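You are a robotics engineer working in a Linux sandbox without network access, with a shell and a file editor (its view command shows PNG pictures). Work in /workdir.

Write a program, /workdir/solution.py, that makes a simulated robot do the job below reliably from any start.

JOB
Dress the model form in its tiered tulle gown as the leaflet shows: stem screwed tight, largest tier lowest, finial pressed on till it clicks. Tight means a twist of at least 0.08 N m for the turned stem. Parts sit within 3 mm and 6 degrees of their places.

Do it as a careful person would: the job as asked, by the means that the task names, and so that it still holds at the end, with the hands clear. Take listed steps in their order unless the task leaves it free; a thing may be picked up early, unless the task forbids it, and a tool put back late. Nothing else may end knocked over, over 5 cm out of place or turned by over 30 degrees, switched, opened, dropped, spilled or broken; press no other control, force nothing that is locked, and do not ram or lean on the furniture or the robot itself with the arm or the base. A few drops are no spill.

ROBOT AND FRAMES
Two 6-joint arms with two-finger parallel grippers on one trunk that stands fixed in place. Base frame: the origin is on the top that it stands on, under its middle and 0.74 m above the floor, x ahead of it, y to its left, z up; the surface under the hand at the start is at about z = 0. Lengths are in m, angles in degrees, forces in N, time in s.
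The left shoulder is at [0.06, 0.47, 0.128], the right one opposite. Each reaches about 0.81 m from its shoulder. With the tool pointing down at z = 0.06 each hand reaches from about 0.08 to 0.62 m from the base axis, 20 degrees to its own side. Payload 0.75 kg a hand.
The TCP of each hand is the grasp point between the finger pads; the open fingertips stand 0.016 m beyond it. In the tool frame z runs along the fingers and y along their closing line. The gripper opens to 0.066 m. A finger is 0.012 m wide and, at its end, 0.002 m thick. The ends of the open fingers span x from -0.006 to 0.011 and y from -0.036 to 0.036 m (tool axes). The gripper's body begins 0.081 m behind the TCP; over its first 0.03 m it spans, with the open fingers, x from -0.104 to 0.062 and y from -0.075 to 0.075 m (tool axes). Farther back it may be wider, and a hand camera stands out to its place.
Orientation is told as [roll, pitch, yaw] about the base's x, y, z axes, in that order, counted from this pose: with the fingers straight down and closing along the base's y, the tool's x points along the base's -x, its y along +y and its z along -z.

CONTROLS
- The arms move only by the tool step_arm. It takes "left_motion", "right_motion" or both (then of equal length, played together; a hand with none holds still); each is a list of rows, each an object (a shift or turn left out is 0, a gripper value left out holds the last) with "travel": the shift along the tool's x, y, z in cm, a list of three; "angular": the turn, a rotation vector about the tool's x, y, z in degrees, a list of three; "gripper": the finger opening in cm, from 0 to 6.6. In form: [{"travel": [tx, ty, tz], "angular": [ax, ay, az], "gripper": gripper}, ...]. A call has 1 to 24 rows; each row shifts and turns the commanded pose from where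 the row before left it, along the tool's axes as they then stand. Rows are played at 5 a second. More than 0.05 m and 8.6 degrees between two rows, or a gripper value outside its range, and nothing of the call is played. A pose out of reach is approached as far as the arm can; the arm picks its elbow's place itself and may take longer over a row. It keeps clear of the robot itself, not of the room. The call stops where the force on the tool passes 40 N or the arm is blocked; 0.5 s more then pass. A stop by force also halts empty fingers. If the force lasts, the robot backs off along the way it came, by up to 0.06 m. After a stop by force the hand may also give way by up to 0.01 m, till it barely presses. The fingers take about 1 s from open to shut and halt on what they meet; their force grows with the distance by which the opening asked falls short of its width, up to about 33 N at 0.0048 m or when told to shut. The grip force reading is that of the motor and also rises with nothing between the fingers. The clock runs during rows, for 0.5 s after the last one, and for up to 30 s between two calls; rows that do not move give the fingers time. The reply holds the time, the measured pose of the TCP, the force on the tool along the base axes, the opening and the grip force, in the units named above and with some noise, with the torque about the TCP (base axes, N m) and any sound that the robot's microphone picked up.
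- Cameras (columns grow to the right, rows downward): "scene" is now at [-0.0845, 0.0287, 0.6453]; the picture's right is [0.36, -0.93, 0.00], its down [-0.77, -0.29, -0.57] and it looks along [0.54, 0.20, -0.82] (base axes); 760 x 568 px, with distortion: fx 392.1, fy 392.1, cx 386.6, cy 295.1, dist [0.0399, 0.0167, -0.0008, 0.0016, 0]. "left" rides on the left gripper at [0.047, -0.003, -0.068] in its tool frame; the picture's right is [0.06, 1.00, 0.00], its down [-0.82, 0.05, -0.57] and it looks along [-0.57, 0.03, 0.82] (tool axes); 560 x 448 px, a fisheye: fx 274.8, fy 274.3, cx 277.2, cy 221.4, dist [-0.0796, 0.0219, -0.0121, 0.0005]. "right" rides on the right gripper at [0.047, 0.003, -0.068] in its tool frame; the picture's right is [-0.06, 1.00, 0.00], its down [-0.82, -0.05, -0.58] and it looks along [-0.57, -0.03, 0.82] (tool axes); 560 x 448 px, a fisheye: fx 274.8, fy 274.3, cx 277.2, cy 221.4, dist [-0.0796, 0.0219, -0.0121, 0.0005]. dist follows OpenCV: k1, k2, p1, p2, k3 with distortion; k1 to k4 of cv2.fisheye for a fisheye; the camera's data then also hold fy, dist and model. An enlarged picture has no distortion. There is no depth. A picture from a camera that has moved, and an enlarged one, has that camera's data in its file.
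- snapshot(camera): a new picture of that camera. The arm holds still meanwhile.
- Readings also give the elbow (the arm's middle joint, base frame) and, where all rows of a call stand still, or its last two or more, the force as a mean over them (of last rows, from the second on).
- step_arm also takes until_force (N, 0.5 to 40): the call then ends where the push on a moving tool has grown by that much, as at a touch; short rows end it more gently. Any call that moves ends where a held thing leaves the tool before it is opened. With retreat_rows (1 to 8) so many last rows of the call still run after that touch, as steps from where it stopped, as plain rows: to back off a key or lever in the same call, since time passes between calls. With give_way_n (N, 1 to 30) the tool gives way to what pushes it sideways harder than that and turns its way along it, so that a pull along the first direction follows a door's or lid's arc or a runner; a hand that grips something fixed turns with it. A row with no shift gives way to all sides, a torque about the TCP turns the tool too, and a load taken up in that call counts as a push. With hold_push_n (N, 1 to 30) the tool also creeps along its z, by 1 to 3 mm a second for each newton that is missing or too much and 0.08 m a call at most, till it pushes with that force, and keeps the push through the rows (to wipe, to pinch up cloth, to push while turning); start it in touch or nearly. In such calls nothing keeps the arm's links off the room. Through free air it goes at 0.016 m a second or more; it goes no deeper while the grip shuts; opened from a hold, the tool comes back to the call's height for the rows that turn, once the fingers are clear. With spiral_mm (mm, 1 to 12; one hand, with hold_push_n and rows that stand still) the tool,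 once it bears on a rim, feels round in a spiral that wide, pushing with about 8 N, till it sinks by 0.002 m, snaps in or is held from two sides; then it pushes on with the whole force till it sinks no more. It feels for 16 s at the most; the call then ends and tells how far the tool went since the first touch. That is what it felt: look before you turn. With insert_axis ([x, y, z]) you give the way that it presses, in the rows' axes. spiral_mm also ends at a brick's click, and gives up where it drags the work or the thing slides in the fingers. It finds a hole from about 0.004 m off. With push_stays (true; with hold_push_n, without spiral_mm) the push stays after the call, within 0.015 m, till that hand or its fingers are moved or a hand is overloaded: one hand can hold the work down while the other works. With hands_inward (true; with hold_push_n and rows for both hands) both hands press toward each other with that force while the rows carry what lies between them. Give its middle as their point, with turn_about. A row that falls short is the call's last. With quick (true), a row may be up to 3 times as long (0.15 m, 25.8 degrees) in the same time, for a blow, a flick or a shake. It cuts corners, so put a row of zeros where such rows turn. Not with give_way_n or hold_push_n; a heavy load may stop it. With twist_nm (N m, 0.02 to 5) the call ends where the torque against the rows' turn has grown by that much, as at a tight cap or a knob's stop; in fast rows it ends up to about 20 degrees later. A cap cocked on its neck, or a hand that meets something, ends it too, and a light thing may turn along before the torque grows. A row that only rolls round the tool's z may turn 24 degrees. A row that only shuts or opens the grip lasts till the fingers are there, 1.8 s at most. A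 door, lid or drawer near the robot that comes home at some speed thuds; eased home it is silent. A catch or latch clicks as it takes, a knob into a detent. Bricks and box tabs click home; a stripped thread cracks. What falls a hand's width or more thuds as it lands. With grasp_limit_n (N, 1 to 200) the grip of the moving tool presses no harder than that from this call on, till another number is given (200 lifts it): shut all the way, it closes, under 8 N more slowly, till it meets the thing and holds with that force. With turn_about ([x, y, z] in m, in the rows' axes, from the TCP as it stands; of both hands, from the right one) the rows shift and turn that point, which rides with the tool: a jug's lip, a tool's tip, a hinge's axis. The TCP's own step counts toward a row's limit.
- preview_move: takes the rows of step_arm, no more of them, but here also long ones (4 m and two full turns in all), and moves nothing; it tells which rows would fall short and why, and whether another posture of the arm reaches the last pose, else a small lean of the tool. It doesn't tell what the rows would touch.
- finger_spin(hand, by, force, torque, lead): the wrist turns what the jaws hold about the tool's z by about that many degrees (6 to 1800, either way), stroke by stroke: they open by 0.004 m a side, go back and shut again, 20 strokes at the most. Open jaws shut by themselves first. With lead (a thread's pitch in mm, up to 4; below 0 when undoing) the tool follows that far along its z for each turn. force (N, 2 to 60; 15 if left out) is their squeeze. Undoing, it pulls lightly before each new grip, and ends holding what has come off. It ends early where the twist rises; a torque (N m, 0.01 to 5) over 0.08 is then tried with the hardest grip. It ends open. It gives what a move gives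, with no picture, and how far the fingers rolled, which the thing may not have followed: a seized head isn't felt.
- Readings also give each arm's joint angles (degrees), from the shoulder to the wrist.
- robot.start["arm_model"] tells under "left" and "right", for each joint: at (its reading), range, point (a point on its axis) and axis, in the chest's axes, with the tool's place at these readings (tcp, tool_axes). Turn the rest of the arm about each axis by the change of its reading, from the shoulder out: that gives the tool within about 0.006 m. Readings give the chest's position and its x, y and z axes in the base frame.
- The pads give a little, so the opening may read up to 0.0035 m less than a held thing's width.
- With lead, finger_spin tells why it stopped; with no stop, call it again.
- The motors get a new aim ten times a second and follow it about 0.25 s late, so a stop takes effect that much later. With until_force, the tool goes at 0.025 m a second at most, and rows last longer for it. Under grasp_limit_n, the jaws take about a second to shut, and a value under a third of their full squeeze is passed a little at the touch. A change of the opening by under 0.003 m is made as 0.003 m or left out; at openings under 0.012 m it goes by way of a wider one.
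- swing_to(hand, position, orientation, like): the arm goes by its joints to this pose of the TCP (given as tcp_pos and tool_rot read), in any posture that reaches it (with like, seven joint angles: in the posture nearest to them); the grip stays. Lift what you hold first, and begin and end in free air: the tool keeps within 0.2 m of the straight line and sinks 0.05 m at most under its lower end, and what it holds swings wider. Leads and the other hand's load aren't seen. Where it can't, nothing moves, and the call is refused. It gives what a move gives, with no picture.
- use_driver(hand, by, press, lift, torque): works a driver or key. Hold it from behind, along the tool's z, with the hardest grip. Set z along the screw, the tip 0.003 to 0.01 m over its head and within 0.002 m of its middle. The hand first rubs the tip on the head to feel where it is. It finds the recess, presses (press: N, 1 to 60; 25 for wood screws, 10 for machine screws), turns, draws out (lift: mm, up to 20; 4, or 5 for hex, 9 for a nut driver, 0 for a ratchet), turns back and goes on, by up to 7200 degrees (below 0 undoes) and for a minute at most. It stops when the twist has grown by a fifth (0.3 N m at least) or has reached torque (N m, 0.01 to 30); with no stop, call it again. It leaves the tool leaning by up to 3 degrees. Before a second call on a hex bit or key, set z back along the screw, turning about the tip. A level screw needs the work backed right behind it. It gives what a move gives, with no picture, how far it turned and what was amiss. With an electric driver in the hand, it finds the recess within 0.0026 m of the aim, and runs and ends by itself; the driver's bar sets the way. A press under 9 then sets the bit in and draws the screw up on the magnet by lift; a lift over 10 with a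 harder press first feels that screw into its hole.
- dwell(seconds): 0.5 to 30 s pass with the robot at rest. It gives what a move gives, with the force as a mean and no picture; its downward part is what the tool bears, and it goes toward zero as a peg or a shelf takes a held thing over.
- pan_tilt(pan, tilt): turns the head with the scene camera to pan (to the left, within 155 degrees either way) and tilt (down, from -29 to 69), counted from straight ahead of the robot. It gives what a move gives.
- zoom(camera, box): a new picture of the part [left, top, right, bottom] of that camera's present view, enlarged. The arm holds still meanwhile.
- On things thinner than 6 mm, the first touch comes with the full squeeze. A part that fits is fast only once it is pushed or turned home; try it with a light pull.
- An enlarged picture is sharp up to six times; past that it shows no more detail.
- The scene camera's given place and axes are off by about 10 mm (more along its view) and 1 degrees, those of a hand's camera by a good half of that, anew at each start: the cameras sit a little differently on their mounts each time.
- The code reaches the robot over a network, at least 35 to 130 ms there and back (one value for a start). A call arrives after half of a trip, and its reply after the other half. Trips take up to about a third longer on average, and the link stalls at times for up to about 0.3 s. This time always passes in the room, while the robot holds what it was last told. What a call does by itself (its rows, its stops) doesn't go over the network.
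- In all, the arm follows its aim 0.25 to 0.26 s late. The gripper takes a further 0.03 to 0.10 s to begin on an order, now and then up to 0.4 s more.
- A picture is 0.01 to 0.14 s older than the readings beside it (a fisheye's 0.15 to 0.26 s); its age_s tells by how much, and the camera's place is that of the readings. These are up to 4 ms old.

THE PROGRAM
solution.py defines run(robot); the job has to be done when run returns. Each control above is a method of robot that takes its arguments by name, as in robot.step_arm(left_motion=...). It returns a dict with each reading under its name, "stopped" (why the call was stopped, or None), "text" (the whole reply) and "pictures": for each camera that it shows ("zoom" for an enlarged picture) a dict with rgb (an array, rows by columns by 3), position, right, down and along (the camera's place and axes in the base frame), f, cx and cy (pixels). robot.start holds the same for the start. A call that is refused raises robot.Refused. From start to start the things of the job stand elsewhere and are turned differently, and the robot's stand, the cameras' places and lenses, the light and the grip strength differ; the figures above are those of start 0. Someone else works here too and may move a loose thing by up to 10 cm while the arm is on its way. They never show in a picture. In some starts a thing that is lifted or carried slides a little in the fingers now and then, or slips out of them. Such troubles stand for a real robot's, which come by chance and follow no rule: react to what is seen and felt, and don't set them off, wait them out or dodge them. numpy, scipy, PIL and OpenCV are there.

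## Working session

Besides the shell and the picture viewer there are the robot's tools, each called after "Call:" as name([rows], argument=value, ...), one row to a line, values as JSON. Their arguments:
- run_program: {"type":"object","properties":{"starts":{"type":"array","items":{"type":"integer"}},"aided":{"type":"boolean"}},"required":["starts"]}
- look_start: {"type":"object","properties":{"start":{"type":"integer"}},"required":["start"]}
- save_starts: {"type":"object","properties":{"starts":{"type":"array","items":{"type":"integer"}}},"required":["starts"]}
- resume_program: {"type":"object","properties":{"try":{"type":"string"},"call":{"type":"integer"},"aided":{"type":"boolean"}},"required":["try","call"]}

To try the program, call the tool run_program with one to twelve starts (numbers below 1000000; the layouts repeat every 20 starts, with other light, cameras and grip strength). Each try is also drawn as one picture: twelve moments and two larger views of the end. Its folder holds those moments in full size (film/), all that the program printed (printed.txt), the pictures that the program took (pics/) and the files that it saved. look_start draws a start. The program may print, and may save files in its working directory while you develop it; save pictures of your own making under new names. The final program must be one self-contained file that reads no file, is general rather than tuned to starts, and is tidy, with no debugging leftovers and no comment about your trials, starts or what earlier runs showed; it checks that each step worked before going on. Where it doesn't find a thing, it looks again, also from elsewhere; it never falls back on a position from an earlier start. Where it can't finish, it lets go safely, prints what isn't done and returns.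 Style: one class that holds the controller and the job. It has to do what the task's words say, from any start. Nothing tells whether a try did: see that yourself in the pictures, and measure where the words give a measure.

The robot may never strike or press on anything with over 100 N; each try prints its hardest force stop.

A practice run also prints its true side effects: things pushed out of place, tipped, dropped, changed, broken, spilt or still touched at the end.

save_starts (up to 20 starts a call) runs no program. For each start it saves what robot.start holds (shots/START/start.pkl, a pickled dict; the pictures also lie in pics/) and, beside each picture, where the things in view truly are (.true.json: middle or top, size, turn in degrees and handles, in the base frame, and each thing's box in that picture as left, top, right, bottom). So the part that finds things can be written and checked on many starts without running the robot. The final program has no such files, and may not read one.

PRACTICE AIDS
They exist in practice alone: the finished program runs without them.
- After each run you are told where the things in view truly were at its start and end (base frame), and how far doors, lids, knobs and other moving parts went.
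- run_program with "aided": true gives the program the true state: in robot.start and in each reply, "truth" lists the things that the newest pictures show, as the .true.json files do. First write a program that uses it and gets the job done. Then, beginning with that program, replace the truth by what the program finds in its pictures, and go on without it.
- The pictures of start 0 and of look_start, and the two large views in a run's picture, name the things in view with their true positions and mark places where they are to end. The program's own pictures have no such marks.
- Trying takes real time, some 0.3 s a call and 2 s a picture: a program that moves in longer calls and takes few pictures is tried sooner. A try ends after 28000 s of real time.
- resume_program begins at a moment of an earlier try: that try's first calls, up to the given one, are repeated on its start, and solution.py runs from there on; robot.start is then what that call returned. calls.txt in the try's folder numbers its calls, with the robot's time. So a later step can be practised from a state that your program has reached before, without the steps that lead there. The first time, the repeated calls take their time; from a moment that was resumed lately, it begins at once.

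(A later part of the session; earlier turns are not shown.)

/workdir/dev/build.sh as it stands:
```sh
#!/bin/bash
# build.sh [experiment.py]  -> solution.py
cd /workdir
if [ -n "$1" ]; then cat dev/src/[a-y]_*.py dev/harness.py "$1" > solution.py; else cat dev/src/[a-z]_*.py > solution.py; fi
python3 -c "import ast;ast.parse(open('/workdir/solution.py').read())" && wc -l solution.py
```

Call:
run_program(starts=[274,85], aided=true)

```text
start 274: the program ran to its end; ended at 52 s after 65 calls; force stops 0; side effects: none; picture: runs/079_start274/film.png
truly, at the start (base frame, m): model form foot middle [0.338, 0.088, 0.017], turned -85.0 degrees; hoop cage middle [0.186, -0.087, 0.038], turned 155.0 degrees; largest tulle tier middle [0.416, 0.479, 0.056], turned 87.0 degrees; large tulle tier middle [0.417, 0.267, 0.046], turned 164.0 degrees; medium tulle tier middle [0.412, -0.088, 0.04], turned 30.0 degrees; small tulle tier middle [0.465, 0.08, 0.033], turned 90.0 degrees; satin sash middle [0.15, 0.241, 0.014], turned 4.0 degrees; model bodice middle [0.072, 0.225, 0.04], turned 20.0 degrees; neck ruff middle [0.021, 0.321, 0.006], turned -108.0 degrees; pearl choker middle [0.137, 0.045, 0.004], turned 9.0 degrees; turned stem middle [0.226, 0.201, 0.014], turned 107.0 degrees; neck finial middle [0.281, 0.302, 0.01], turned -177.0 degrees; feed block middle [0.445, -0.5, 0.027], turned -90.0 degrees; rubber buffer middle [0.295, -0.418, 0.007], turned -90.0 degrees; thumb nut middle [0.445, -0.595, 0.008], turned 90.0 degrees; fluter yoke middle [0.39, -0.325, 0.014], turned -90.0 degrees
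truly, at the end (base frame, m): model form foot middle [0.338, 0.088, 0.017], turned -85.0 degrees; hoop cage middle [0.186, -0.087, 0.038], turned 155.0 degrees; largest tulle tier middle [0.416, 0.479, 0.056], turned 87.0 degrees; large tulle tier middle [0.417, 0.267, 0.046], turned 164.0 degrees; medium tulle tier middle [0.412, -0.088, 0.04], turned 30.0 degrees; small tulle tier middle [0.465, 0.08, 0.033], turned 90.0 degrees; satin sash middle [0.15, 0.241, 0.014], turned 4.0 degrees; model bodice middle [0.072, 0.225, 0.04], turned 20.0 degrees; neck ruff middle [0.021, 0.321, 0.006], turned -108.0 degrees; pearl choker middle [0.137, 0.045, 0.004], turned 9.0 degrees; turned stem middle [0.226, 0.201, 0.014], turned 107.0 degrees; neck finial middle [0.281, 0.302, 0.01], turned -177.0 degrees; rubber buffer middle [0.295, -0.418, 0.007], turned -90.0 degrees; feed block middle [0.445, -0.5, 0.027], turned -90.0 degrees; half bearing middle [0.22, -0.418, 0.008], turned -90.0 degrees; rubber buffer middle [0.295, -0.362, 0.007], turned -90.0 degrees

start 85: the program ran to its end; ended at 58 s after 65 calls; force stops 0; side effects: none; picture: runs/079_start85/film.png
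truly, at the start (base frame, m): model form foot middle [0.079, 0.225, 0.017], turned -90.0 degrees; hoop cage middle [0.192, -0.08, 0.038], turned -75.0 degrees; largest tulle tier middle [0.38, 0.464, 0.056], turned -88.0 degrees; large tulle tier middle [0.411, 0.279, 0.046], turned 89.0 degrees; medium tulle tier middle [0.464, -0.151, 0.04], turned 177.0 degrees; small tulle tier middle [0.439, 0.001, 0.033], turned 100.0 degrees; satin sash middle [0.389, 0.124, 0.014], turned 155.0 degrees; model bodice middle [0.223, 0.093, 0.04], turned -15.0 degrees; neck ruff middle [0.244, 0.179, 0.006], turned -29.0 degrees; pearl choker middle [0.328, -0.012, 0.004], turned -69.0 degrees; turned stem middle [0.179, 0.271, 0.014], turned -128.0 degrees; neck finial middle [0.305, 0.091, 0.01], turned 175.0 degrees; feed block middle [0.445, -0.5, 0.027], turned -90.0 degrees; rubber buffer middle [0.295, -0.418, 0.007], turned -90.0 degrees; thumb nut middle [0.445, -0.595, 0.008], turned 90.0 degrees; fluter yoke middle [0.39, -0.325, 0.014], turned -90.0 degrees
truly, at the end (base frame, m): model form foot middle [0.079, 0.225, 0.017], turned -90.0 degrees; hoop cage middle [0.192, -0.08, 0.038], turned -75.0 degrees; largest tulle tier middle [0.38, 0.464, 0.056], turned -88.0 degrees; large tulle tier middle [0.411, 0.279, 0.046], turned 89.0 degrees; medium tulle tier middle [0.464, -0.151, 0.04], turned 177.0 degrees; small tulle tier middle [0.439, 0.001, 0.033], turned 100.0 degrees; satin sash middle [0.389, 0.124, 0.014], turned 155.0 degrees; model bodice middle [0.223, 0.093, 0.04], turned -15.0 degrees; neck ruff middle [0.244, 0.179, 0.006], turned -29.0 degrees; pearl choker middle [0.328, -0.012, 0.004], turned -69.0 degrees; turned stem middle [0.179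, 0.271, 0.014], turned -128.0 degrees; neck finial middle [0.305, 0.091, 0.01], turned 175.0 degrees; rubber buffer middle [0.295, -0.418, 0.007], turned -90.0 degrees; feed block middle [0.445, -0.5, 0.027], turned -90.0 degrees; half bearing middle [0.22, -0.418, 0.008], turned -90.0 degrees; rubber buffer middle [0.295, -0.362, 0.007], turned -90.0 degrees
```

```bash
cd /workdir; for s in 274 85; do grep -E "RES|END|Trace|Error" runs/079_start$s/dev.log | awk '{print $4,$5,($6=="LOST"?"LOST":$NF)}' | tr '\n' ';'; echo; done; dev/build.sh; cp solution.py dev/final_v5.py; cp -r dev/src dev/src_bak14
```

```text
1 foot 3;1 stem 10;1 cage 5;1 largest 3;1 large 3;1 medium 5;1 small 4;1 sash 4;1 bodice 5;1 ruff 5;1 choker 4;1 finial 5;KeyError()  KeyError();2 foot 3;2 stem 10;2 cage 5;2 largest 3;2 large 3;2 medium 5;2 small 4;2 sash 4;2 bodice 5;2 ruff 5;2 choker 5;2 finial 5;KeyError()  KeyError();3 foot 3;3 stem 11;3 cage 5;3 largest 3;3 large 4;3 medium 5;3 small 5;3 sash 4;3 bodice 5;3 ruff 5;3 choker 5;3 finial 6;KeyError()  KeyError();
1 foot 9;1 stem 8;1 cage 10;1 largest 12;1 large 11;1 medium 13;1 small 12;1 sash 12;1 bodice 11;1 ruff 10;1 choker 12;1 finial 10;KeyError()  KeyError();2 foot 9;2 stem 9;2 cage 10;2 largest 11;2 large 11;2 medium 13;2 small 12;2 sash 12;2 bodice 11;2 ruff 10;2 choker 12;2 finial 10;KeyError()  KeyError();3 foot 10;3 stem 8;3 cage 10;3 largest 13;3 large 12;3 medium 14;3 small 13;3 sash 13;3 bodice 12;3 ruff 11;3 choker 12;3 finial 11;KeyError()  KeyError();
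1830 solution.py
```

Call:
run_program(starts=[277,278,279,280,281,282,283,284,285,286,287,288])

```text
start 277: the program ran to its end; ended at 844 s after 842 calls; force stops 0; side effects: none; picture: runs/080_start277/film.png
truly, at the start (base frame, m): model form foot middle [0.284, 0.057, 0.017], turned -88.0 degrees; hoop cage middle [0.219, -0.125, 0.038], turned -52.0 degrees; largest tulle tier middle [0.363, 0.459, 0.056], turned -121.0 degrees; large tulle tier middle [0.431, 0.251, 0.046], turned 90.0 degrees; medium tulle tier middle [0.401, -0.136, 0.04], turned -111.0 degrees; small tulle tier middle [0.423, 0.056, 0.033], turned -11.0 degrees; satin sash middle [0.126, 0.007, 0.014], turned -14.0 degrees; model bodice middle [0.077, 0.186, 0.04], turned -71.0 degrees; neck ruff middle [0.308, 0.25, 0.006], turned -175.0 degrees; pearl choker middle [0.292, 0.144, 0.004], turned 171.0 degrees; turned stem middle [0.214, 0.256, 0.014], turned 154.0 degrees; neck finial middle [0.2, 0.491, 0.01], turned -109.0 degrees; double bearing middle [0.295, -0.25, 0.015], turned -90.0 degrees; half bearing middle [0.22, -0.25, 0.008], turned -90.0 degrees; double bearing middle [0.295, -0.306, 0.015], turned -90.0 degrees; fluter yoke middle [0.39, -0.325, 0.014], turned -90.0 degrees
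truly, at the end (base frame, m): model form foot middle [0.284, 0.056, 0.017], turned -88.0 degrees; hoop cage middle [0.284, 0.056, 0.058], turned -45.0 degrees; largest tulle tier middle [0.284, 0.056, 0.062], turned -179.0 degrees; large tulle tier middle [0.284, 0.057, 0.094], turned 61.0 degrees; medium tulle tier middle [0.284, 0.057, 0.123], turned -90.0 degrees; small tulle tier middle [0.284, 0.057, 0.152], turned -51.0 degrees; satin sash middle [0.284, 0.056, 0.186], turned 85.0 degrees; model bodice middle [0.283, 0.055, 0.228], turned -51.0 degrees; neck ruff middle [0.284, 0.056, 0.246], turned 165.0 degrees; pearl choker middle [0.284, 0.056, 0.255], turned -173.0 degrees; turned stem middle [0.284, 0.056, 0.046], turned -172.0 degrees; neck finial middle [0.284, 0.056, 0.273], turned 143.0 degrees; rubber buffer middle [0.295, -0.418, 0.007], turned -90.0 degrees; half bearing middle [0.22, -0.418, 0.008], turned -90.0 degrees; feed block middle [0.445, -0.5, 0.027], turned -90.0 degrees; rubber buffer middle [0.295, -0.362, 0.007], turned -90.0 degrees
The form is dressed.

start 278: the program ran to its end; ended at 775 s after 648 calls; force stops 0; side effects: none; picture: runs/080_start278/film.png
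truly, at the start (base frame, m): model form foot middle [0.282, 0.074, 0.017], turned -93.0 degrees; hoop cage middle [0.207, -0.124, 0.038], turned -60.0 degrees; largest tulle tier middle [0.425, 0.442, 0.056], turned 86.0 degrees; large tulle tier middle [0.44, 0.255, 0.046], turned 90.0 degrees; medium tulle tier middle [0.381, -0.15, 0.04], turned -170.0 degrees; small tulle tier middle [0.442, 0.089, 0.033], turned 158.0 degrees; satin sash middle [0.221, 0.341, 0.014], turned 159.0 degrees; model bodice middle [0.162, 0.074, 0.04], turned -48.0 degrees; neck ruff middle [0.175, 0.189, 0.006], turned -117.0 degrees; pearl choker middle [0.317, 0.233, 0.004], turned -66.0 degrees; turned stem middle [0.281, 0.336, 0.014], turned -170.0 degrees; neck finial middle [0.081, 0.171, 0.01], turned 25.0 degrees; feed block middle [0.445, -0.5, 0.027], turned -90.0 degrees; rubber buffer middle [0.295, -0.418, 0.007], turned -90.0 degrees; thumb nut middle [0.445, -0.595, 0.008], turned 90.0 degrees; fluter yoke middle [0.39, -0.325, 0.014], turned -90.0 degrees
truly, at the end (base frame, m): model form foot middle [0.283, 0.073, 0.017], turned -93.0 degrees; hoop cage middle [0.283, 0.072, 0.058], turned -40.0 degrees; largest tulle tier middle [0.283, 0.072, 0.062], turned 37.0 degrees; large tulle tier middle [0.283, 0.072, 0.094], turned 50.0 degrees; medium tulle tier middle [0.283, 0.073, 0.123], turned -140.0 degrees; small tulle tier middle [0.283, 0.073, 0.152], turned -171.0 degrees; satin sash middle [0.283, 0.073, 0.186], turned 140.0 degrees; model bodice middle [0.283, 0.072, 0.228], turned -39.0 degrees; neck ruff middle [0.283, 0.073, 0.246], turned -128.0 degrees; pearl choker middle [0.283, 0.073, 0.255], turned -105.0 degrees; turned stem middle [0.283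, 0.073, 0.046], turned 105.0 degrees; neck finial middle [0.283, 0.073, 0.273], turned 121.0 degrees; rubber buffer middle [0.295, -0.418, 0.007], turned -90.0 degrees; half bearing middle [0.22, -0.418, 0.008], turned -90.0 degrees; feed block middle [0.445, -0.5, 0.027], turned -90.0 degrees; rubber buffer middle [0.295, -0.362, 0.007], turned -90.0 degrees
The form is dressed.

start 279: the program ran to its end; ended at 885 s after 974 calls; force stops 0; side effects: none; picture: runs/080_start279/film.png
truly, at the start (base frame, m): model form foot middle [0.32, 0.072, 0.017], turned 95.0 degrees; hoop cage middle [0.226, -0.102, 0.038], turned -106.0 degrees; largest tulle tier middle [0.494, 0.462, 0.056], turned -72.0 degrees; large tulle tier middle [0.42, 0.247, 0.046], turned 89.0 degrees; medium tulle tier middle [0.422, -0.115, 0.04], turned -114.0 degrees; small tulle tier middle [0.448, 0.059, 0.033], turned 90.0 degrees; satin sash middle [0.285, 0.257, 0.014], turned -51.0 degrees; model bodice middle [0.181, 0.547, 0.04], turned -129.0 degrees; neck ruff middle [0.181, 0.302, 0.006], turned 100.0 degrees; pearl choker middle [0.197, 0.015, 0.004], turned -152.0 degrees; turned stem middle [0.296, 0.175, 0.014], turned 68.0 degrees; neck finial middle [0.139, 0.123, 0.01], turned 129.0 degrees; feed block middle [0.445, -0.5, 0.027], turned -90.0 degrees; rubber buffer middle [0.295, -0.418, 0.007], turned -90.0 degrees; thumb nut middle [0.445, -0.595, 0.008], turned 90.0 degrees; fluter yoke middle [0.39, -0.325, 0.014], turned -90.0 degrees
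truly, at the end (base frame, m): model form foot middle [0.32, 0.071, 0.017], turned 95.0 degrees; hoop cage middle [0.32, 0.071, 0.058], turned -108.0 degrees; largest tulle tier middle [0.32, 0.072, 0.062], turned -132.0 degrees; large tulle tier middle [0.32, 0.071, 0.094], turned 60.0 degrees; medium tulle tier middle [0.32, 0.072, 0.123], turned -94.0 degrees; small tulle tier middle [0.32, 0.071, 0.152], turned 69.0 degrees; satin sash middle [0.32, 0.071, 0.186], turned -51.0 degrees; model bodice middle [0.321, 0.072, 0.228], turned 140.0 degrees; neck ruff middle [0.32, 0.071, 0.246], turned 70.0 degrees; pearl choker middle [0.319, 0.071, 0.255], turned 107.0 degrees; turned stem middle [0.32, 0.071, 0.046], turned 120.0 degrees; neck finial middle [0.32, 0.071, 0.273], turned -105.0 degrees; rubber buffer middle [0.295, -0.418, 0.007], turned -90.0 degrees; feed block middle [0.445, -0.5, 0.027], turned -90.0 degrees; half bearing middle [0.22, -0.418, 0.008], turned -90.0 degrees; rubber buffer middle [0.295, -0.362, 0.007], turned -90.0 degrees
The form is dressed.

start 280: the program ran to its end; ended at 884 s after 992 calls; force stops 0; side effects: none; picture: runs/080_start280/film.png
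truly, at the start (base frame, m): model form foot middle [0.288, 0.11, 0.017], turned -93.0 degrees; hoop cage middle [0.185, -0.145, 0.038], turned 103.0 degrees; largest tulle tier middle [0.391, 0.477, 0.056], turned -140.0 degrees; large tulle tier middle [0.442, 0.234, 0.046], turned 90.0 degrees; medium tulle tier middle [0.421, -0.079, 0.04], turned -79.0 degrees; small tulle tier middle [0.444, 0.072, 0.033], turned 84.0 degrees; satin sash middle [0.279, 0.29, 0.014], turned 141.0 degrees; model bodice middle [0.134, 0.168, 0.04], turned 169.0 degrees; neck ruff middle [0.18, 0.36, 0.006], turned 26.0 degrees; pearl choker middle [0.125, 0.066, 0.004], turned -38.0 degrees; turned stem middle [0.263, 0.007, 0.014], turned 19.0 degrees; neck finial middle [0.199, 0.258, 0.01], turned -110.0 degrees; feed block middle [0.445, -0.5, 0.027], turned -90.0 degrees; rubber buffer middle [0.295, -0.418, 0.007], turned -90.0 degrees; thumb nut middle [0.445, -0.595, 0.008], turned 90.0 degrees; fluter yoke middle [0.39, -0.325, 0.014], turned -90.0 degrees
truly, at the end (base frame, m): model form foot middle [0.289, 0.109, 0.017], turned -93.0 degrees; hoop cage middle [0.289, 0.109, 0.058], turned 113.0 degrees; largest tulle tier middle [0.289, 0.11, 0.062], turned 159.0 degrees; large tulle tier middle [0.289, 0.11, 0.094], turned 50.0 degrees; medium tulle tier middle [0.289, 0.11, 0.123], turned -88.0 degrees; small tulle tier middle [0.288, 0.11, 0.152], turned 114.0 degrees; satin sash middle [0.289, 0.11, 0.186], turned 111.0 degrees; model bodice middle [0.289, 0.111, 0.228], turned -170.0 degrees; neck ruff middle [0.289, 0.11, 0.246], turned 27.0 degrees; pearl choker middle [0.289, 0.11, 0.255], turned -6.0 degrees; turned stem middle [0.289, 0.109, 0.046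], turned -25.0 degrees; neck finial middle [0.289, 0.11, 0.273], turned 121.0 degrees; rubber buffer middle [0.295, -0.418, 0.007], turned -90.0 degrees; feed block middle [0.445, -0.5, 0.027], turned -90.0 degrees; half bearing middle [0.22, -0.418, 0.008], turned -90.0 degrees; rubber buffer middle [0.295, -0.362, 0.007], turned -90.0 degrees
Setback: the turned stem is not where it was
The form is dressed.

start 281: the program ran to its end; ended at 739 s after 629 calls; force stops 0; side effects: none; picture: runs/080_start281/film.png
truly, at the start (base frame, m): model form foot middle [0.241, 0.108, 0.017], turned 173.0 degrees; hoop cage middle [0.136, -0.07, 0.038], turned -27.0 degrees; largest tulle tier middle [0.435, 0.428, 0.056], turned 90.0 degrees; large tulle tier middle [0.429, 0.243, 0.046], turned 82.0 degrees; medium tulle tier middle [0.416, -0.099, 0.04], turned 28.0 degrees; small tulle tier middle [0.384, 0.067, 0.033], turned 76.0 degrees; satin sash middle [0.213, 0.243, 0.014], turned 139.0 degrees; model bodice middle [0.102, 0.139, 0.04], turned -157.0 degrees; neck ruff middle [0.273, 0.328, 0.006], turned -10.0 degrees; pearl choker middle [0.293, 0.219, 0.004], turned 167.0 degrees; turned stem middle [0.099, 0.232, 0.014], turned 59.0 degrees; neck finial middle [0.275, 0.442, 0.01], turned 143.0 degrees; feed block middle [0.445, -0.5, 0.027], turned -90.0 degrees; rubber buffer middle [0.295, -0.418, 0.007], turned -90.0 degrees; thumb nut middle [0.445, -0.595, 0.008], turned 90.0 degrees; fluter yoke middle [0.39, -0.325, 0.014], turned -90.0 degrees
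truly, at the end (base frame, m): model form foot middle [0.242, 0.107, 0.017], turned 172.0 degrees; largest tulle tier middle [0.242, 0.106, 0.062], turned 42.0 degrees; large tulle tier middle [0.242, 0.107, 0.094], turned 52.0 degrees; medium tulle tier middle [0.242, 0.107, 0.123], turned 48.0 degrees; small tulle tier middle [0.242, 0.107, 0.152], turned 55.0 degrees; satin sash middle [0.242, 0.107, 0.186], turned 149.0 degrees; model bodice middle [0.242, 0.108, 0.228], turned -158.0 degrees; neck ruff middle [0.242, 0.107, 0.246], turned -41.0 degrees; pearl choker middle [0.242, 0.107, 0.255], turned -24.0 degrees; neck finial middle [0.242, 0.107, 0.273], turned 108.0 degrees; rubber buffer middle [0.295, -0.418, 0.007], turned -90.0 degrees; feed block middle [0.445, -0.5, 0.027], turned -90.0 degrees; half bearing middle [0.22, -0.418, 0.008], turned -90.0 degrees; rubber buffer middle [0.295, -0.362, 0.007], turned -90.0 degrees; half bearing middle [0.22, -0.362, 0.008], turned -90.0 degrees; double bearing middle [0.295, -0.306, 0.015], turned -90.0 degrees
The form is dressed.

start 282: the program ran to its end; ended at 757 s after 872 calls; force stops 0; side effects: none; picture: runs/080_start282/film.png
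truly, at the start (base frame, m): model form foot middle [0.196, 0.177, 0.017], turned -154.0 degrees; hoop cage middle [0.318, -0.026, 0.038], turned -122.0 degrees; largest tulle tier middle [0.411, 0.437, 0.056], turned 90.0 degrees; large tulle tier middle [0.44, 0.255, 0.046], turned 90.0 degrees; medium tulle tier middle [0.514, -0.116, 0.04], turned -170.0 degrees; small tulle tier middle [0.465, 0.08, 0.033], turned 90.0 degrees; satin sash middle [0.312, 0.149, 0.014], turned 130.0 degrees; model bodice middle [0.255, 0.498, 0.04], turned 170.0 degrees; neck ruff middle [0.065, 0.335, 0.006], turned 69.0 degrees; pearl choker middle [0.093, 0.077, 0.004], turned -96.0 degrees; turned stem middle [0.258, 0.325, 0.014], turned 68.0 degrees; neck finial middle [0.264, 0.425, 0.01], turned -85.0 degrees; feed block middle [0.445, -0.5, 0.027], turned -90.0 degrees; rubber buffer middle [0.295, -0.418, 0.007], turned -90.0 degrees; thumb nut middle [0.445, -0.595, 0.008], turned 90.0 degrees; fluter yoke middle [0.39, -0.325, 0.014], turned -90.0 degrees
truly, at the end (base frame, m): model form foot middle [0.197, 0.175, 0.017], turned -154.0 degrees; hoop cage middle [0.197, 0.175, 0.058], turned -122.0 degrees; largest tulle tier middle [0.197, 0.175, 0.062], turned 60.0 degrees; large tulle tier middle [0.197, 0.175, 0.094], turned 110.0 degrees; medium tulle tier middle [0.197, 0.176, 0.123], turned -130.0 degrees; small tulle tier middle [0.196, 0.176, 0.152], turned 80.0 degrees; satin sash middle [0.196, 0.176, 0.186], turned 80.0 degrees; model bodice middle [0.198, 0.176, 0.228], turned 111.0 degrees; neck ruff middle [0.196, 0.176, 0.246], turned 79.0 degrees; pearl choker middle [0.196, 0.175, 0.255], turned 52.0 degrees; turned stem middle [0.197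, 0.175, 0.046], turned -39.0 degrees; neck finial middle [0.196, 0.175, 0.273], turned 107.0 degrees; rubber buffer middle [0.295, -0.418, 0.007], turned -90.0 degrees; feed block middle [0.445, -0.5, 0.027], turned -90.0 degrees; half bearing middle [0.22, -0.418, 0.008], turned -90.0 degrees; rubber buffer middle [0.295, -0.362, 0.007], turned -90.0 degrees
Setback: the left arm stopped: stopped in row 5 (left hand): the held thing left the tool; the commanded pose is now the measured one
The form is dressed.

start 283: the program ran to its end; ended at 833 s after 823 calls; force stops 0; side effects: none; picture: runs/080_start283/film.png
truly, at the start (base frame, m): model form foot middle [0.273, 0.075, 0.017], turned -2.0 degrees; hoop cage middle [0.269, -0.126, 0.038], turned -45.0 degrees; largest tulle tier middle [0.385, 0.451, 0.056], turned 89.0 degrees; large tulle tier middle [0.44, 0.255, 0.046], turned 90.0 degrees; medium tulle tier middle [0.47, -0.157, 0.04], turned 106.0 degrees; small tulle tier middle [0.413, 0.036, 0.033], turned 65.0 degrees; satin sash middle [0.189, 0.306, 0.014], turned -99.0 degrees; model bodice middle [0.247, 0.428, 0.04], turned -16.0 degrees; neck ruff middle [0.293, 0.269, 0.006], turned -112.0 degrees; pearl choker middle [0.153, 0.047, 0.004], turned -27.0 degrees; turned stem middle [0.316, 0.188, 0.014], turned -135.0 degrees; neck finial middle [0.209, 0.247, 0.01], turned -149.0 degrees; double bearing middle [0.295, -0.25, 0.015], turned -90.0 degrees; half bearing middle [0.22, -0.25, 0.008], turned -90.0 degrees; double bearing middle [0.295, -0.306, 0.015], turned -90.0 degrees; half bearing middle [0.22, -0.306, 0.008], turned -90.0 degrees
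truly, at the end (base frame, m): model form foot middle [0.274, 0.074, 0.017], turned -3.0 degrees; hoop cage middle [0.274, 0.074, 0.058], turned -37.0 degrees; largest tulle tier middle [0.274, 0.074, 0.062], turned 28.0 degrees; large tulle tier middle [0.274, 0.074, 0.094], turned 78.0 degrees; medium tulle tier middle [0.274, 0.074, 0.123], turned 135.0 degrees; small tulle tier middle [0.274, 0.074, 0.152], turned 43.0 degrees; satin sash middle [0.273, 0.073, 0.186], turned -79.0 degrees; model bodice middle [0.272, 0.073, 0.228], turned -29.0 degrees; neck ruff middle [0.273, 0.074, 0.246], turned -92.0 degrees; pearl choker middle [0.273, 0.074, 0.255], turned -49.0 degrees; turned stem middle [0.274, 0.074, 0.046], turned -83.0 degrees; neck finial middle [0.273, 0.074, 0.273], turned 137.0 degrees; rubber buffer middle [0.295, -0.418, 0.007], turned -90.0 degrees; half bearing middle [0.22, -0.418, 0.008], turned -90.0 degrees; feed block middle [0.445, -0.5, 0.027], turned -90.0 degrees; rubber buffer middle [0.295, -0.362, 0.007], turned -90.0 degrees
Setback: the left arm stopped: stopped in row 8 (left hand): the held thing left the tool; the commanded pose is now the measured one
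The form is dressed.

start 284: the program ran to its end; ended at 830 s after 900 calls; force stops 0; side effects: none; picture: runs/080_start284/film.png
truly, at the start (base frame, m): model form foot middle [0.317, 0.054, 0.017], turned -115.0 degrees; hoop cage middle [0.153, 0.089, 0.038], turned -87.0 degrees; largest tulle tier middle [0.436, 0.455, 0.056], turned 88.0 degrees; large tulle tier middle [0.396, 0.231, 0.046], turned 84.0 degrees; medium tulle tier middle [0.316, -0.138, 0.04], turned 108.0 degrees; small tulle tier middle [0.456, 0.08, 0.033], turned 88.0 degrees; satin sash middle [0.208, 0.202, 0.014], turned 132.0 degrees; model bodice middle [0.271, 0.381, 0.04], turned 176.0 degrees; neck ruff middle [0.092, 0.283, 0.006], turned 114.0 degrees; pearl choker middle [0.271, 0.284, 0.004], turned -110.0 degrees; turned stem middle [0.189, 0.314, 0.014], turned -19.0 degrees; neck finial middle [0.285, 0.467, 0.01], turned 63.0 degrees; double bearing middle [0.295, -0.25, 0.015], turned -90.0 degrees; half bearing middle [0.22, -0.25, 0.008], turned -90.0 degrees; gown leaflet middle [0.632, 0.203, 0.133], turned -90.0 degrees; double bearing middle [0.295, -0.306, 0.015], turned -90.0 degrees
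truly, at the end (base frame, m): model form foot middle [0.318, 0.053, 0.017], turned -115.0 degrees; hoop cage middle [0.318, 0.052, 0.058], turned -64.0 degrees; largest tulle tier middle [0.318, 0.052, 0.062], turned 28.0 degrees; large tulle tier middle [0.318, 0.052, 0.094], turned 65.0 degrees; medium tulle tier middle [0.318, 0.051, 0.123], turned 119.0 degrees; small tulle tier middle [0.318, 0.051, 0.152], turned 109.0 degrees; satin sash middle [0.318, 0.051, 0.186], turned 132.0 degrees; model bodice middle [0.32, 0.051, 0.228], turned 110.0 degrees; neck ruff middle [0.318, 0.051, 0.246], turned 135.0 degrees; pearl choker middle [0.318, 0.051, 0.255], turned -149.0 degrees; turned stem middle [0.318, 0.053, 0.046], turned -91.0 degrees; neck finial middle [0.319, 0.051, 0.273], turned 139.0 degrees; rubber buffer middle [0.295, -0.418, 0.007], turned -90.0 degrees; feed block middle [0.445, -0.5, 0.027], turned -90.0 degrees; half bearing middle [0.22, -0.418, 0.008], turned -90.0 degrees; rubber buffer middle [0.295, -0.362, 0.007], turned -90.0 degrees
Setback: the left arm stopped: stopped in row 3 (left hand): the held thing left the tool; the commanded pose is now the measured one
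Setback: the bodice did not stay where it was put
The form is dressed.

start 285: the program ran to its end; ended at 2633 s after 2016 calls; force stops 0; side effects: none; picture: runs/080_start285/film.png
truly, at the start (base frame, m): model form foot middle [0.079, 0.225, 0.017], turned -90.0 degrees; hoop cage middle [0.192, -0.08, 0.038], turned -75.0 degrees; largest tulle tier middle [0.38, 0.464, 0.056], turned -88.0 degrees; large tulle tier middle [0.411, 0.279, 0.046], turned 89.0 degrees; medium tulle tier middle [0.464, -0.151, 0.04], turned 177.0 degrees; small tulle tier middle [0.439, 0.001, 0.033], turned 100.0 degrees; satin sash middle [0.389, 0.124, 0.014], turned 155.0 degrees; model bodice middle [0.223, 0.093, 0.04], turned -15.0 degrees; neck ruff middle [0.244, 0.179, 0.006], turned -29.0 degrees; pearl choker middle [0.328, -0.012, 0.004], turned -69.0 degrees; turned stem middle [0.179, 0.271, 0.014], turned -128.0 degrees; neck finial middle [0.305, 0.091, 0.01], turned 175.0 degrees; feed block middle [0.445, -0.5, 0.027], turned -90.0 degrees; rubber buffer middle [0.295, -0.418, 0.007], turned -90.0 degrees; thumb nut middle [0.445, -0.595, 0.008], turned 90.0 degrees; fluter yoke middle [0.39, -0.325, 0.014], turned -90.0 degrees
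truly, at the end (base frame, m): largest tulle tier middle [0.08, 0.223, 0.062], turned -168.0 degrees; large tulle tier middle [0.08, 0.223, 0.094], turned 39.0 degrees; medium tulle tier middle [0.08, 0.224, 0.123], turned -161.0 degrees; small tulle tier middle [0.08, 0.224, 0.152], turned 71.0 degrees; satin sash middle [0.08, 0.224, 0.186], turned 115.0 degrees; model bodice middle [0.079, 0.223, 0.228], turned -34.0 degrees; neck ruff middle [0.08, 0.224, 0.246], turned -66.0 degrees; pearl choker middle [0.328, -0.012, 0.004], turned -69.0 degrees; turned stem middle [0.079, 0.224, 0.046], turned 55.0 degrees; neck finial middle [0.305, 0.091, 0.01], turned 175.0 degrees; rubber buffer middle [0.295, -0.418, 0.007], turned -90.0 degrees; feed block middle [0.445, -0.5, 0.027], turned -90.0 degrees; half bearing middle [0.22, -0.418, 0.008], turned -90.0 degrees; rubber buffer middle [0.295, -0.362, 0.007], turned -90.0 degrees; half bearing middle [0.22, -0.362, 0.008], turned -90.0 degrees; double bearing middle [0.295, -0.306, 0.015], turned -90.0 degrees
Setback: the left arm stopped: stopped in row 18 (left hand): the held thing left the tool; the commanded pose is now the measured one
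Setback: the neck ruff is nowhere to be seen
Setback: the neck ruff is nowhere to be seen
Setback: the neck ruff is nowhere to be seen
Setback: the neck ruff is nowhere to be seen
Setback: the neck ruff is nowhere to be seen
Setback: the neck ruff is nowhere to be seen
Setback: the neck ruff is nowhere to be seen
Setback: the neck ruff is nowhere to be seen
Setback: the neck ruff is nowhere to be seen
Setback: the neck ruff is nowhere to be seen
Setback: the neck ruff is nowhere to be seen
Not done: bodice, neck ruff, pearl choker, finial

start 286: the program ran to its end; ended at 1150 s after 1200 calls; force stops 0; side effects: none; picture: runs/080_start286/film.png
truly, at the start (base frame, m): model form foot middle [0.271, 0.069, 0.017], turned -67.0 degrees; hoop cage middle [0.202, -0.149, 0.038], turned 5.0 degrees; largest tulle tier middle [0.43, 0.44, 0.056], turned 90.0 degrees; large tulle tier middle [0.44, 0.255, 0.046], turned 90.0 degrees; medium tulle tier middle [0.422, -0.152, 0.04], turned 94.0 degrees; small tulle tier middle [0.459, 0.095, 0.033], turned 85.0 degrees; satin sash middle [0.267, 0.19, 0.014], turned -121.0 degrees; model bodice middle [0.225, 0.279, 0.04], turned 168.0 degrees; neck ruff middle [0.287, 0.475, 0.006], turned -22.0 degrees; pearl choker middle [0.405, -0.009, 0.004], turned 13.0 degrees; turned stem middle [0.1, 0.15, 0.014], turned -97.0 degrees; neck finial middle [0.047, 0.341, 0.01], turned -177.0 degrees; double bearing middle [0.295, -0.25, 0.015], turned -90.0 degrees; half bearing middle [0.22, -0.25, 0.008], turned -90.0 degrees; gown leaflet middle [0.629, 0.195, 0.133], turned -90.0 degrees; double bearing middle [0.295, -0.306, 0.015], turned -90.0 degrees
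truly, at the end (base frame, m): model form foot middle [0.271, 0.068, 0.017], turned -67.0 degrees; largest tulle tier middle [0.271, 0.067, 0.062], turned 30.0 degrees; large tulle tier middle [0.271, 0.067, 0.094], turned 60.0 degrees; medium tulle tier middle [0.27, 0.067, 0.123], turned 130.0 degrees; small tulle tier middle [0.27, 0.067, 0.152], turned 115.0 degrees; satin sash middle [0.269, 0.067, 0.186], turned 128.0 degrees; model bodice middle [0.27, 0.068, 0.228], turned 148.0 degrees; neck ruff middle [0.268, 0.067, 0.246], turned -143.0 degrees; pearl choker middle [0.269, 0.067, 0.255], turned 44.0 degrees; neck finial middle [0.269, 0.067, 0.273], turned 137.0 degrees; rubber buffer middle [0.295, -0.418, 0.007], turned -90.0 degrees; feed block middle [0.445, -0.5, 0.027], turned -90.0 degrees; half bearing middle [0.22, -0.418, 0.008], turned -90.0 degrees; rubber buffer middle [0.295, -0.362, 0.007], turned -90.0 degrees; half bearing middle [0.22, -0.362, 0.008], turned -90.0 degrees; double bearing middle [0.295, -0.306, 0.015], turned -90.0 degrees
Setback: the bodice did not stay on the form
Setback: the bodice is not where it was
Setback: the bodice did not stay where it was put
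The form is dressed.

start 287: the program ran to its end; ended at 815 s after 970 calls; force stops 0; side effects: none; picture: runs/080_start287/film.png
truly, at the start (base frame, m): model form foot middle [0.231, -0.031, 0.017], turned 171.0 degrees; hoop cage middle [0.23, -0.161, 0.038], turned 90.0 degrees; largest tulle tier middle [0.409, 0.449, 0.056], turned 94.0 degrees; large tulle tier middle [0.389, 0.25, 0.046], turned 94.0 degrees; medium tulle tier middle [0.415, -0.111, 0.04], turned -160.0 degrees; small tulle tier middle [0.425, 0.054, 0.033], turned 91.0 degrees; satin sash middle [0.262, 0.353, 0.014], turned -18.0 degrees; model bodice middle [0.145, 0.13, 0.04], turned -177.0 degrees; neck ruff middle [0.131, 0.35, 0.006], turned 12.0 degrees; pearl choker middle [0.25, 0.13, 0.004], turned 36.0 degrees; turned stem middle [0.213, 0.274, 0.014], turned 95.0 degrees; neck finial middle [0.266, 0.493, 0.01], turned -165.0 degrees; feed block middle [0.445, -0.5, 0.027], turned -90.0 degrees; rubber buffer middle [0.295, -0.418, 0.007], turned -90.0 degrees; thumb nut middle [0.445, -0.595, 0.008], turned 90.0 degrees; fluter yoke middle [0.39, -0.325, 0.014], turned -90.0 degrees
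truly, at the end (base frame, m): model form foot middle [0.232, -0.029, 0.017], turned 171.0 degrees; hoop cage middle [0.232, -0.029, 0.058], turned 91.0 degrees; largest tulle tier middle [0.232, -0.03, 0.062], turned 34.0 degrees; large tulle tier middle [0.232, -0.03, 0.094], turned 65.0 degrees; medium tulle tier middle [0.232, -0.03, 0.123], turned -142.0 degrees; small tulle tier middle [0.232, -0.03, 0.152], turned 72.0 degrees; satin sash middle [0.232, -0.029, 0.186], turned -58.0 degrees; model bodice middle [0.233, -0.029, 0.228], turned 133.0 degrees; neck ruff middle [0.232, -0.029, 0.246], turned 132.0 degrees; pearl choker middle [0.232, -0.03, 0.255], turned 105.0 degrees; turned stem middle [0.232, -0.029, 0.046], turned -101.0 degrees; neck finial middle [0.232, -0.029, 0.273], turned 89.0 degrees; rubber buffer middle [0.295, -0.418, 0.007], turned -90.0 degrees; feed block middle [0.445, -0.5, 0.027], turned -90.0 degrees; half bearing middle [0.22, -0.418, 0.008], turned -90.0 degrees; rubber buffer middle [0.295, -0.362, 0.007], turned -90.0 degrees
The form is dressed.

start 288: the program ran to its end; ended at 710 s after 1006 calls; force stops 0; side effects: none; picture: runs/080_start288/film.png
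truly, at the start (base frame, m): model form foot middle [0.31, 0.155, 0.017], turned -97.0 degrees; hoop cage middle [0.139, -0.038, 0.038], turned 38.0 degrees; largest tulle tier middle [0.398, 0.557, 0.056], turned 93.0 degrees; large tulle tier middle [0.399, 0.328, 0.046], turned 87.0 degrees; medium tulle tier middle [0.402, -0.017, 0.04], turned 34.0 degrees; small tulle tier middle [0.455, 0.164, 0.033], turned 94.0 degrees; satin sash middle [0.119, 0.198, 0.014], turned 166.0 degrees; model bodice middle [0.164, 0.59, 0.04], turned -4.0 degrees; neck ruff middle [0.197, 0.42, 0.006], turned 50.0 degrees; pearl choker middle [0.205, 0.095, 0.004], turned -58.0 degrees; turned stem middle [0.186, 0.285, 0.014], turned -76.0 degrees; neck finial middle [0.262, 0.261, 0.01], turned 79.0 degrees; feed block middle [0.445, -0.4, 0.027], turned -90.0 degrees; thumb nut middle [0.445, -0.495, 0.008], turned 90.0 degrees; thumb nut middle [0.445, -0.56, 0.008], turned 90.0 degrees; fluter leaflet middle [0.629, -0.47, 0.133], turned -90.0 degrees
truly, at the end (base frame, m): model form foot middle [0.311, 0.154, 0.017], turned -97.0 degrees; hoop cage middle [0.311, 0.154, 0.058], turned 28.0 degrees; largest tulle tier middle [0.311, 0.153, 0.062], turned 23.0 degrees; large tulle tier middle [0.311, 0.153, 0.094], turned 57.0 degrees; medium tulle tier middle [0.31, 0.153, 0.123], turned 25.0 degrees; small tulle tier middle [0.31, 0.153, 0.152], turned 135.0 degrees; satin sash middle [0.31, 0.153, 0.186], turned 136.0 degrees; model bodice middle [0.309, 0.154, 0.228], turned -104.0 degrees; neck ruff middle [0.31, 0.153, 0.246], turned 89.0 degrees; pearl choker middle [0.311, 0.153, 0.255], turned 84.0 degrees; turned stem middle [0.311, 0.154, 0.046], turned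 112.0 degrees; neck finial middle [0.31, 0.153, 0.273], turned 133.0 degrees; thumb nut middle [0.445, -0.495, 0.008], turned 90.0 degrees; feed block middle [0.445, -0.4, 0.027], turned -90.0 degrees; thumb nut middle [0.445, -0.56, 0.008], turned 90.0 degrees; plain roller middle [0.365, -0.695, 0.045], turned -90.0 degrees
The form is dressed.
```

```bash
cd /workdir; R=runs/080_start285; grep -n -i "left the tool" $R/calls.txt | head; ls $R; ls $R/pics | wc -l; head -3 $R/calls.txt | cut -c1-300
```

```text
calls.txt
film
film.png
pics
printed.txt
solution.py
1428
1 2.0 s step_arm
2 3.5 s step_arm
3 4.6 s pan_tilt
```

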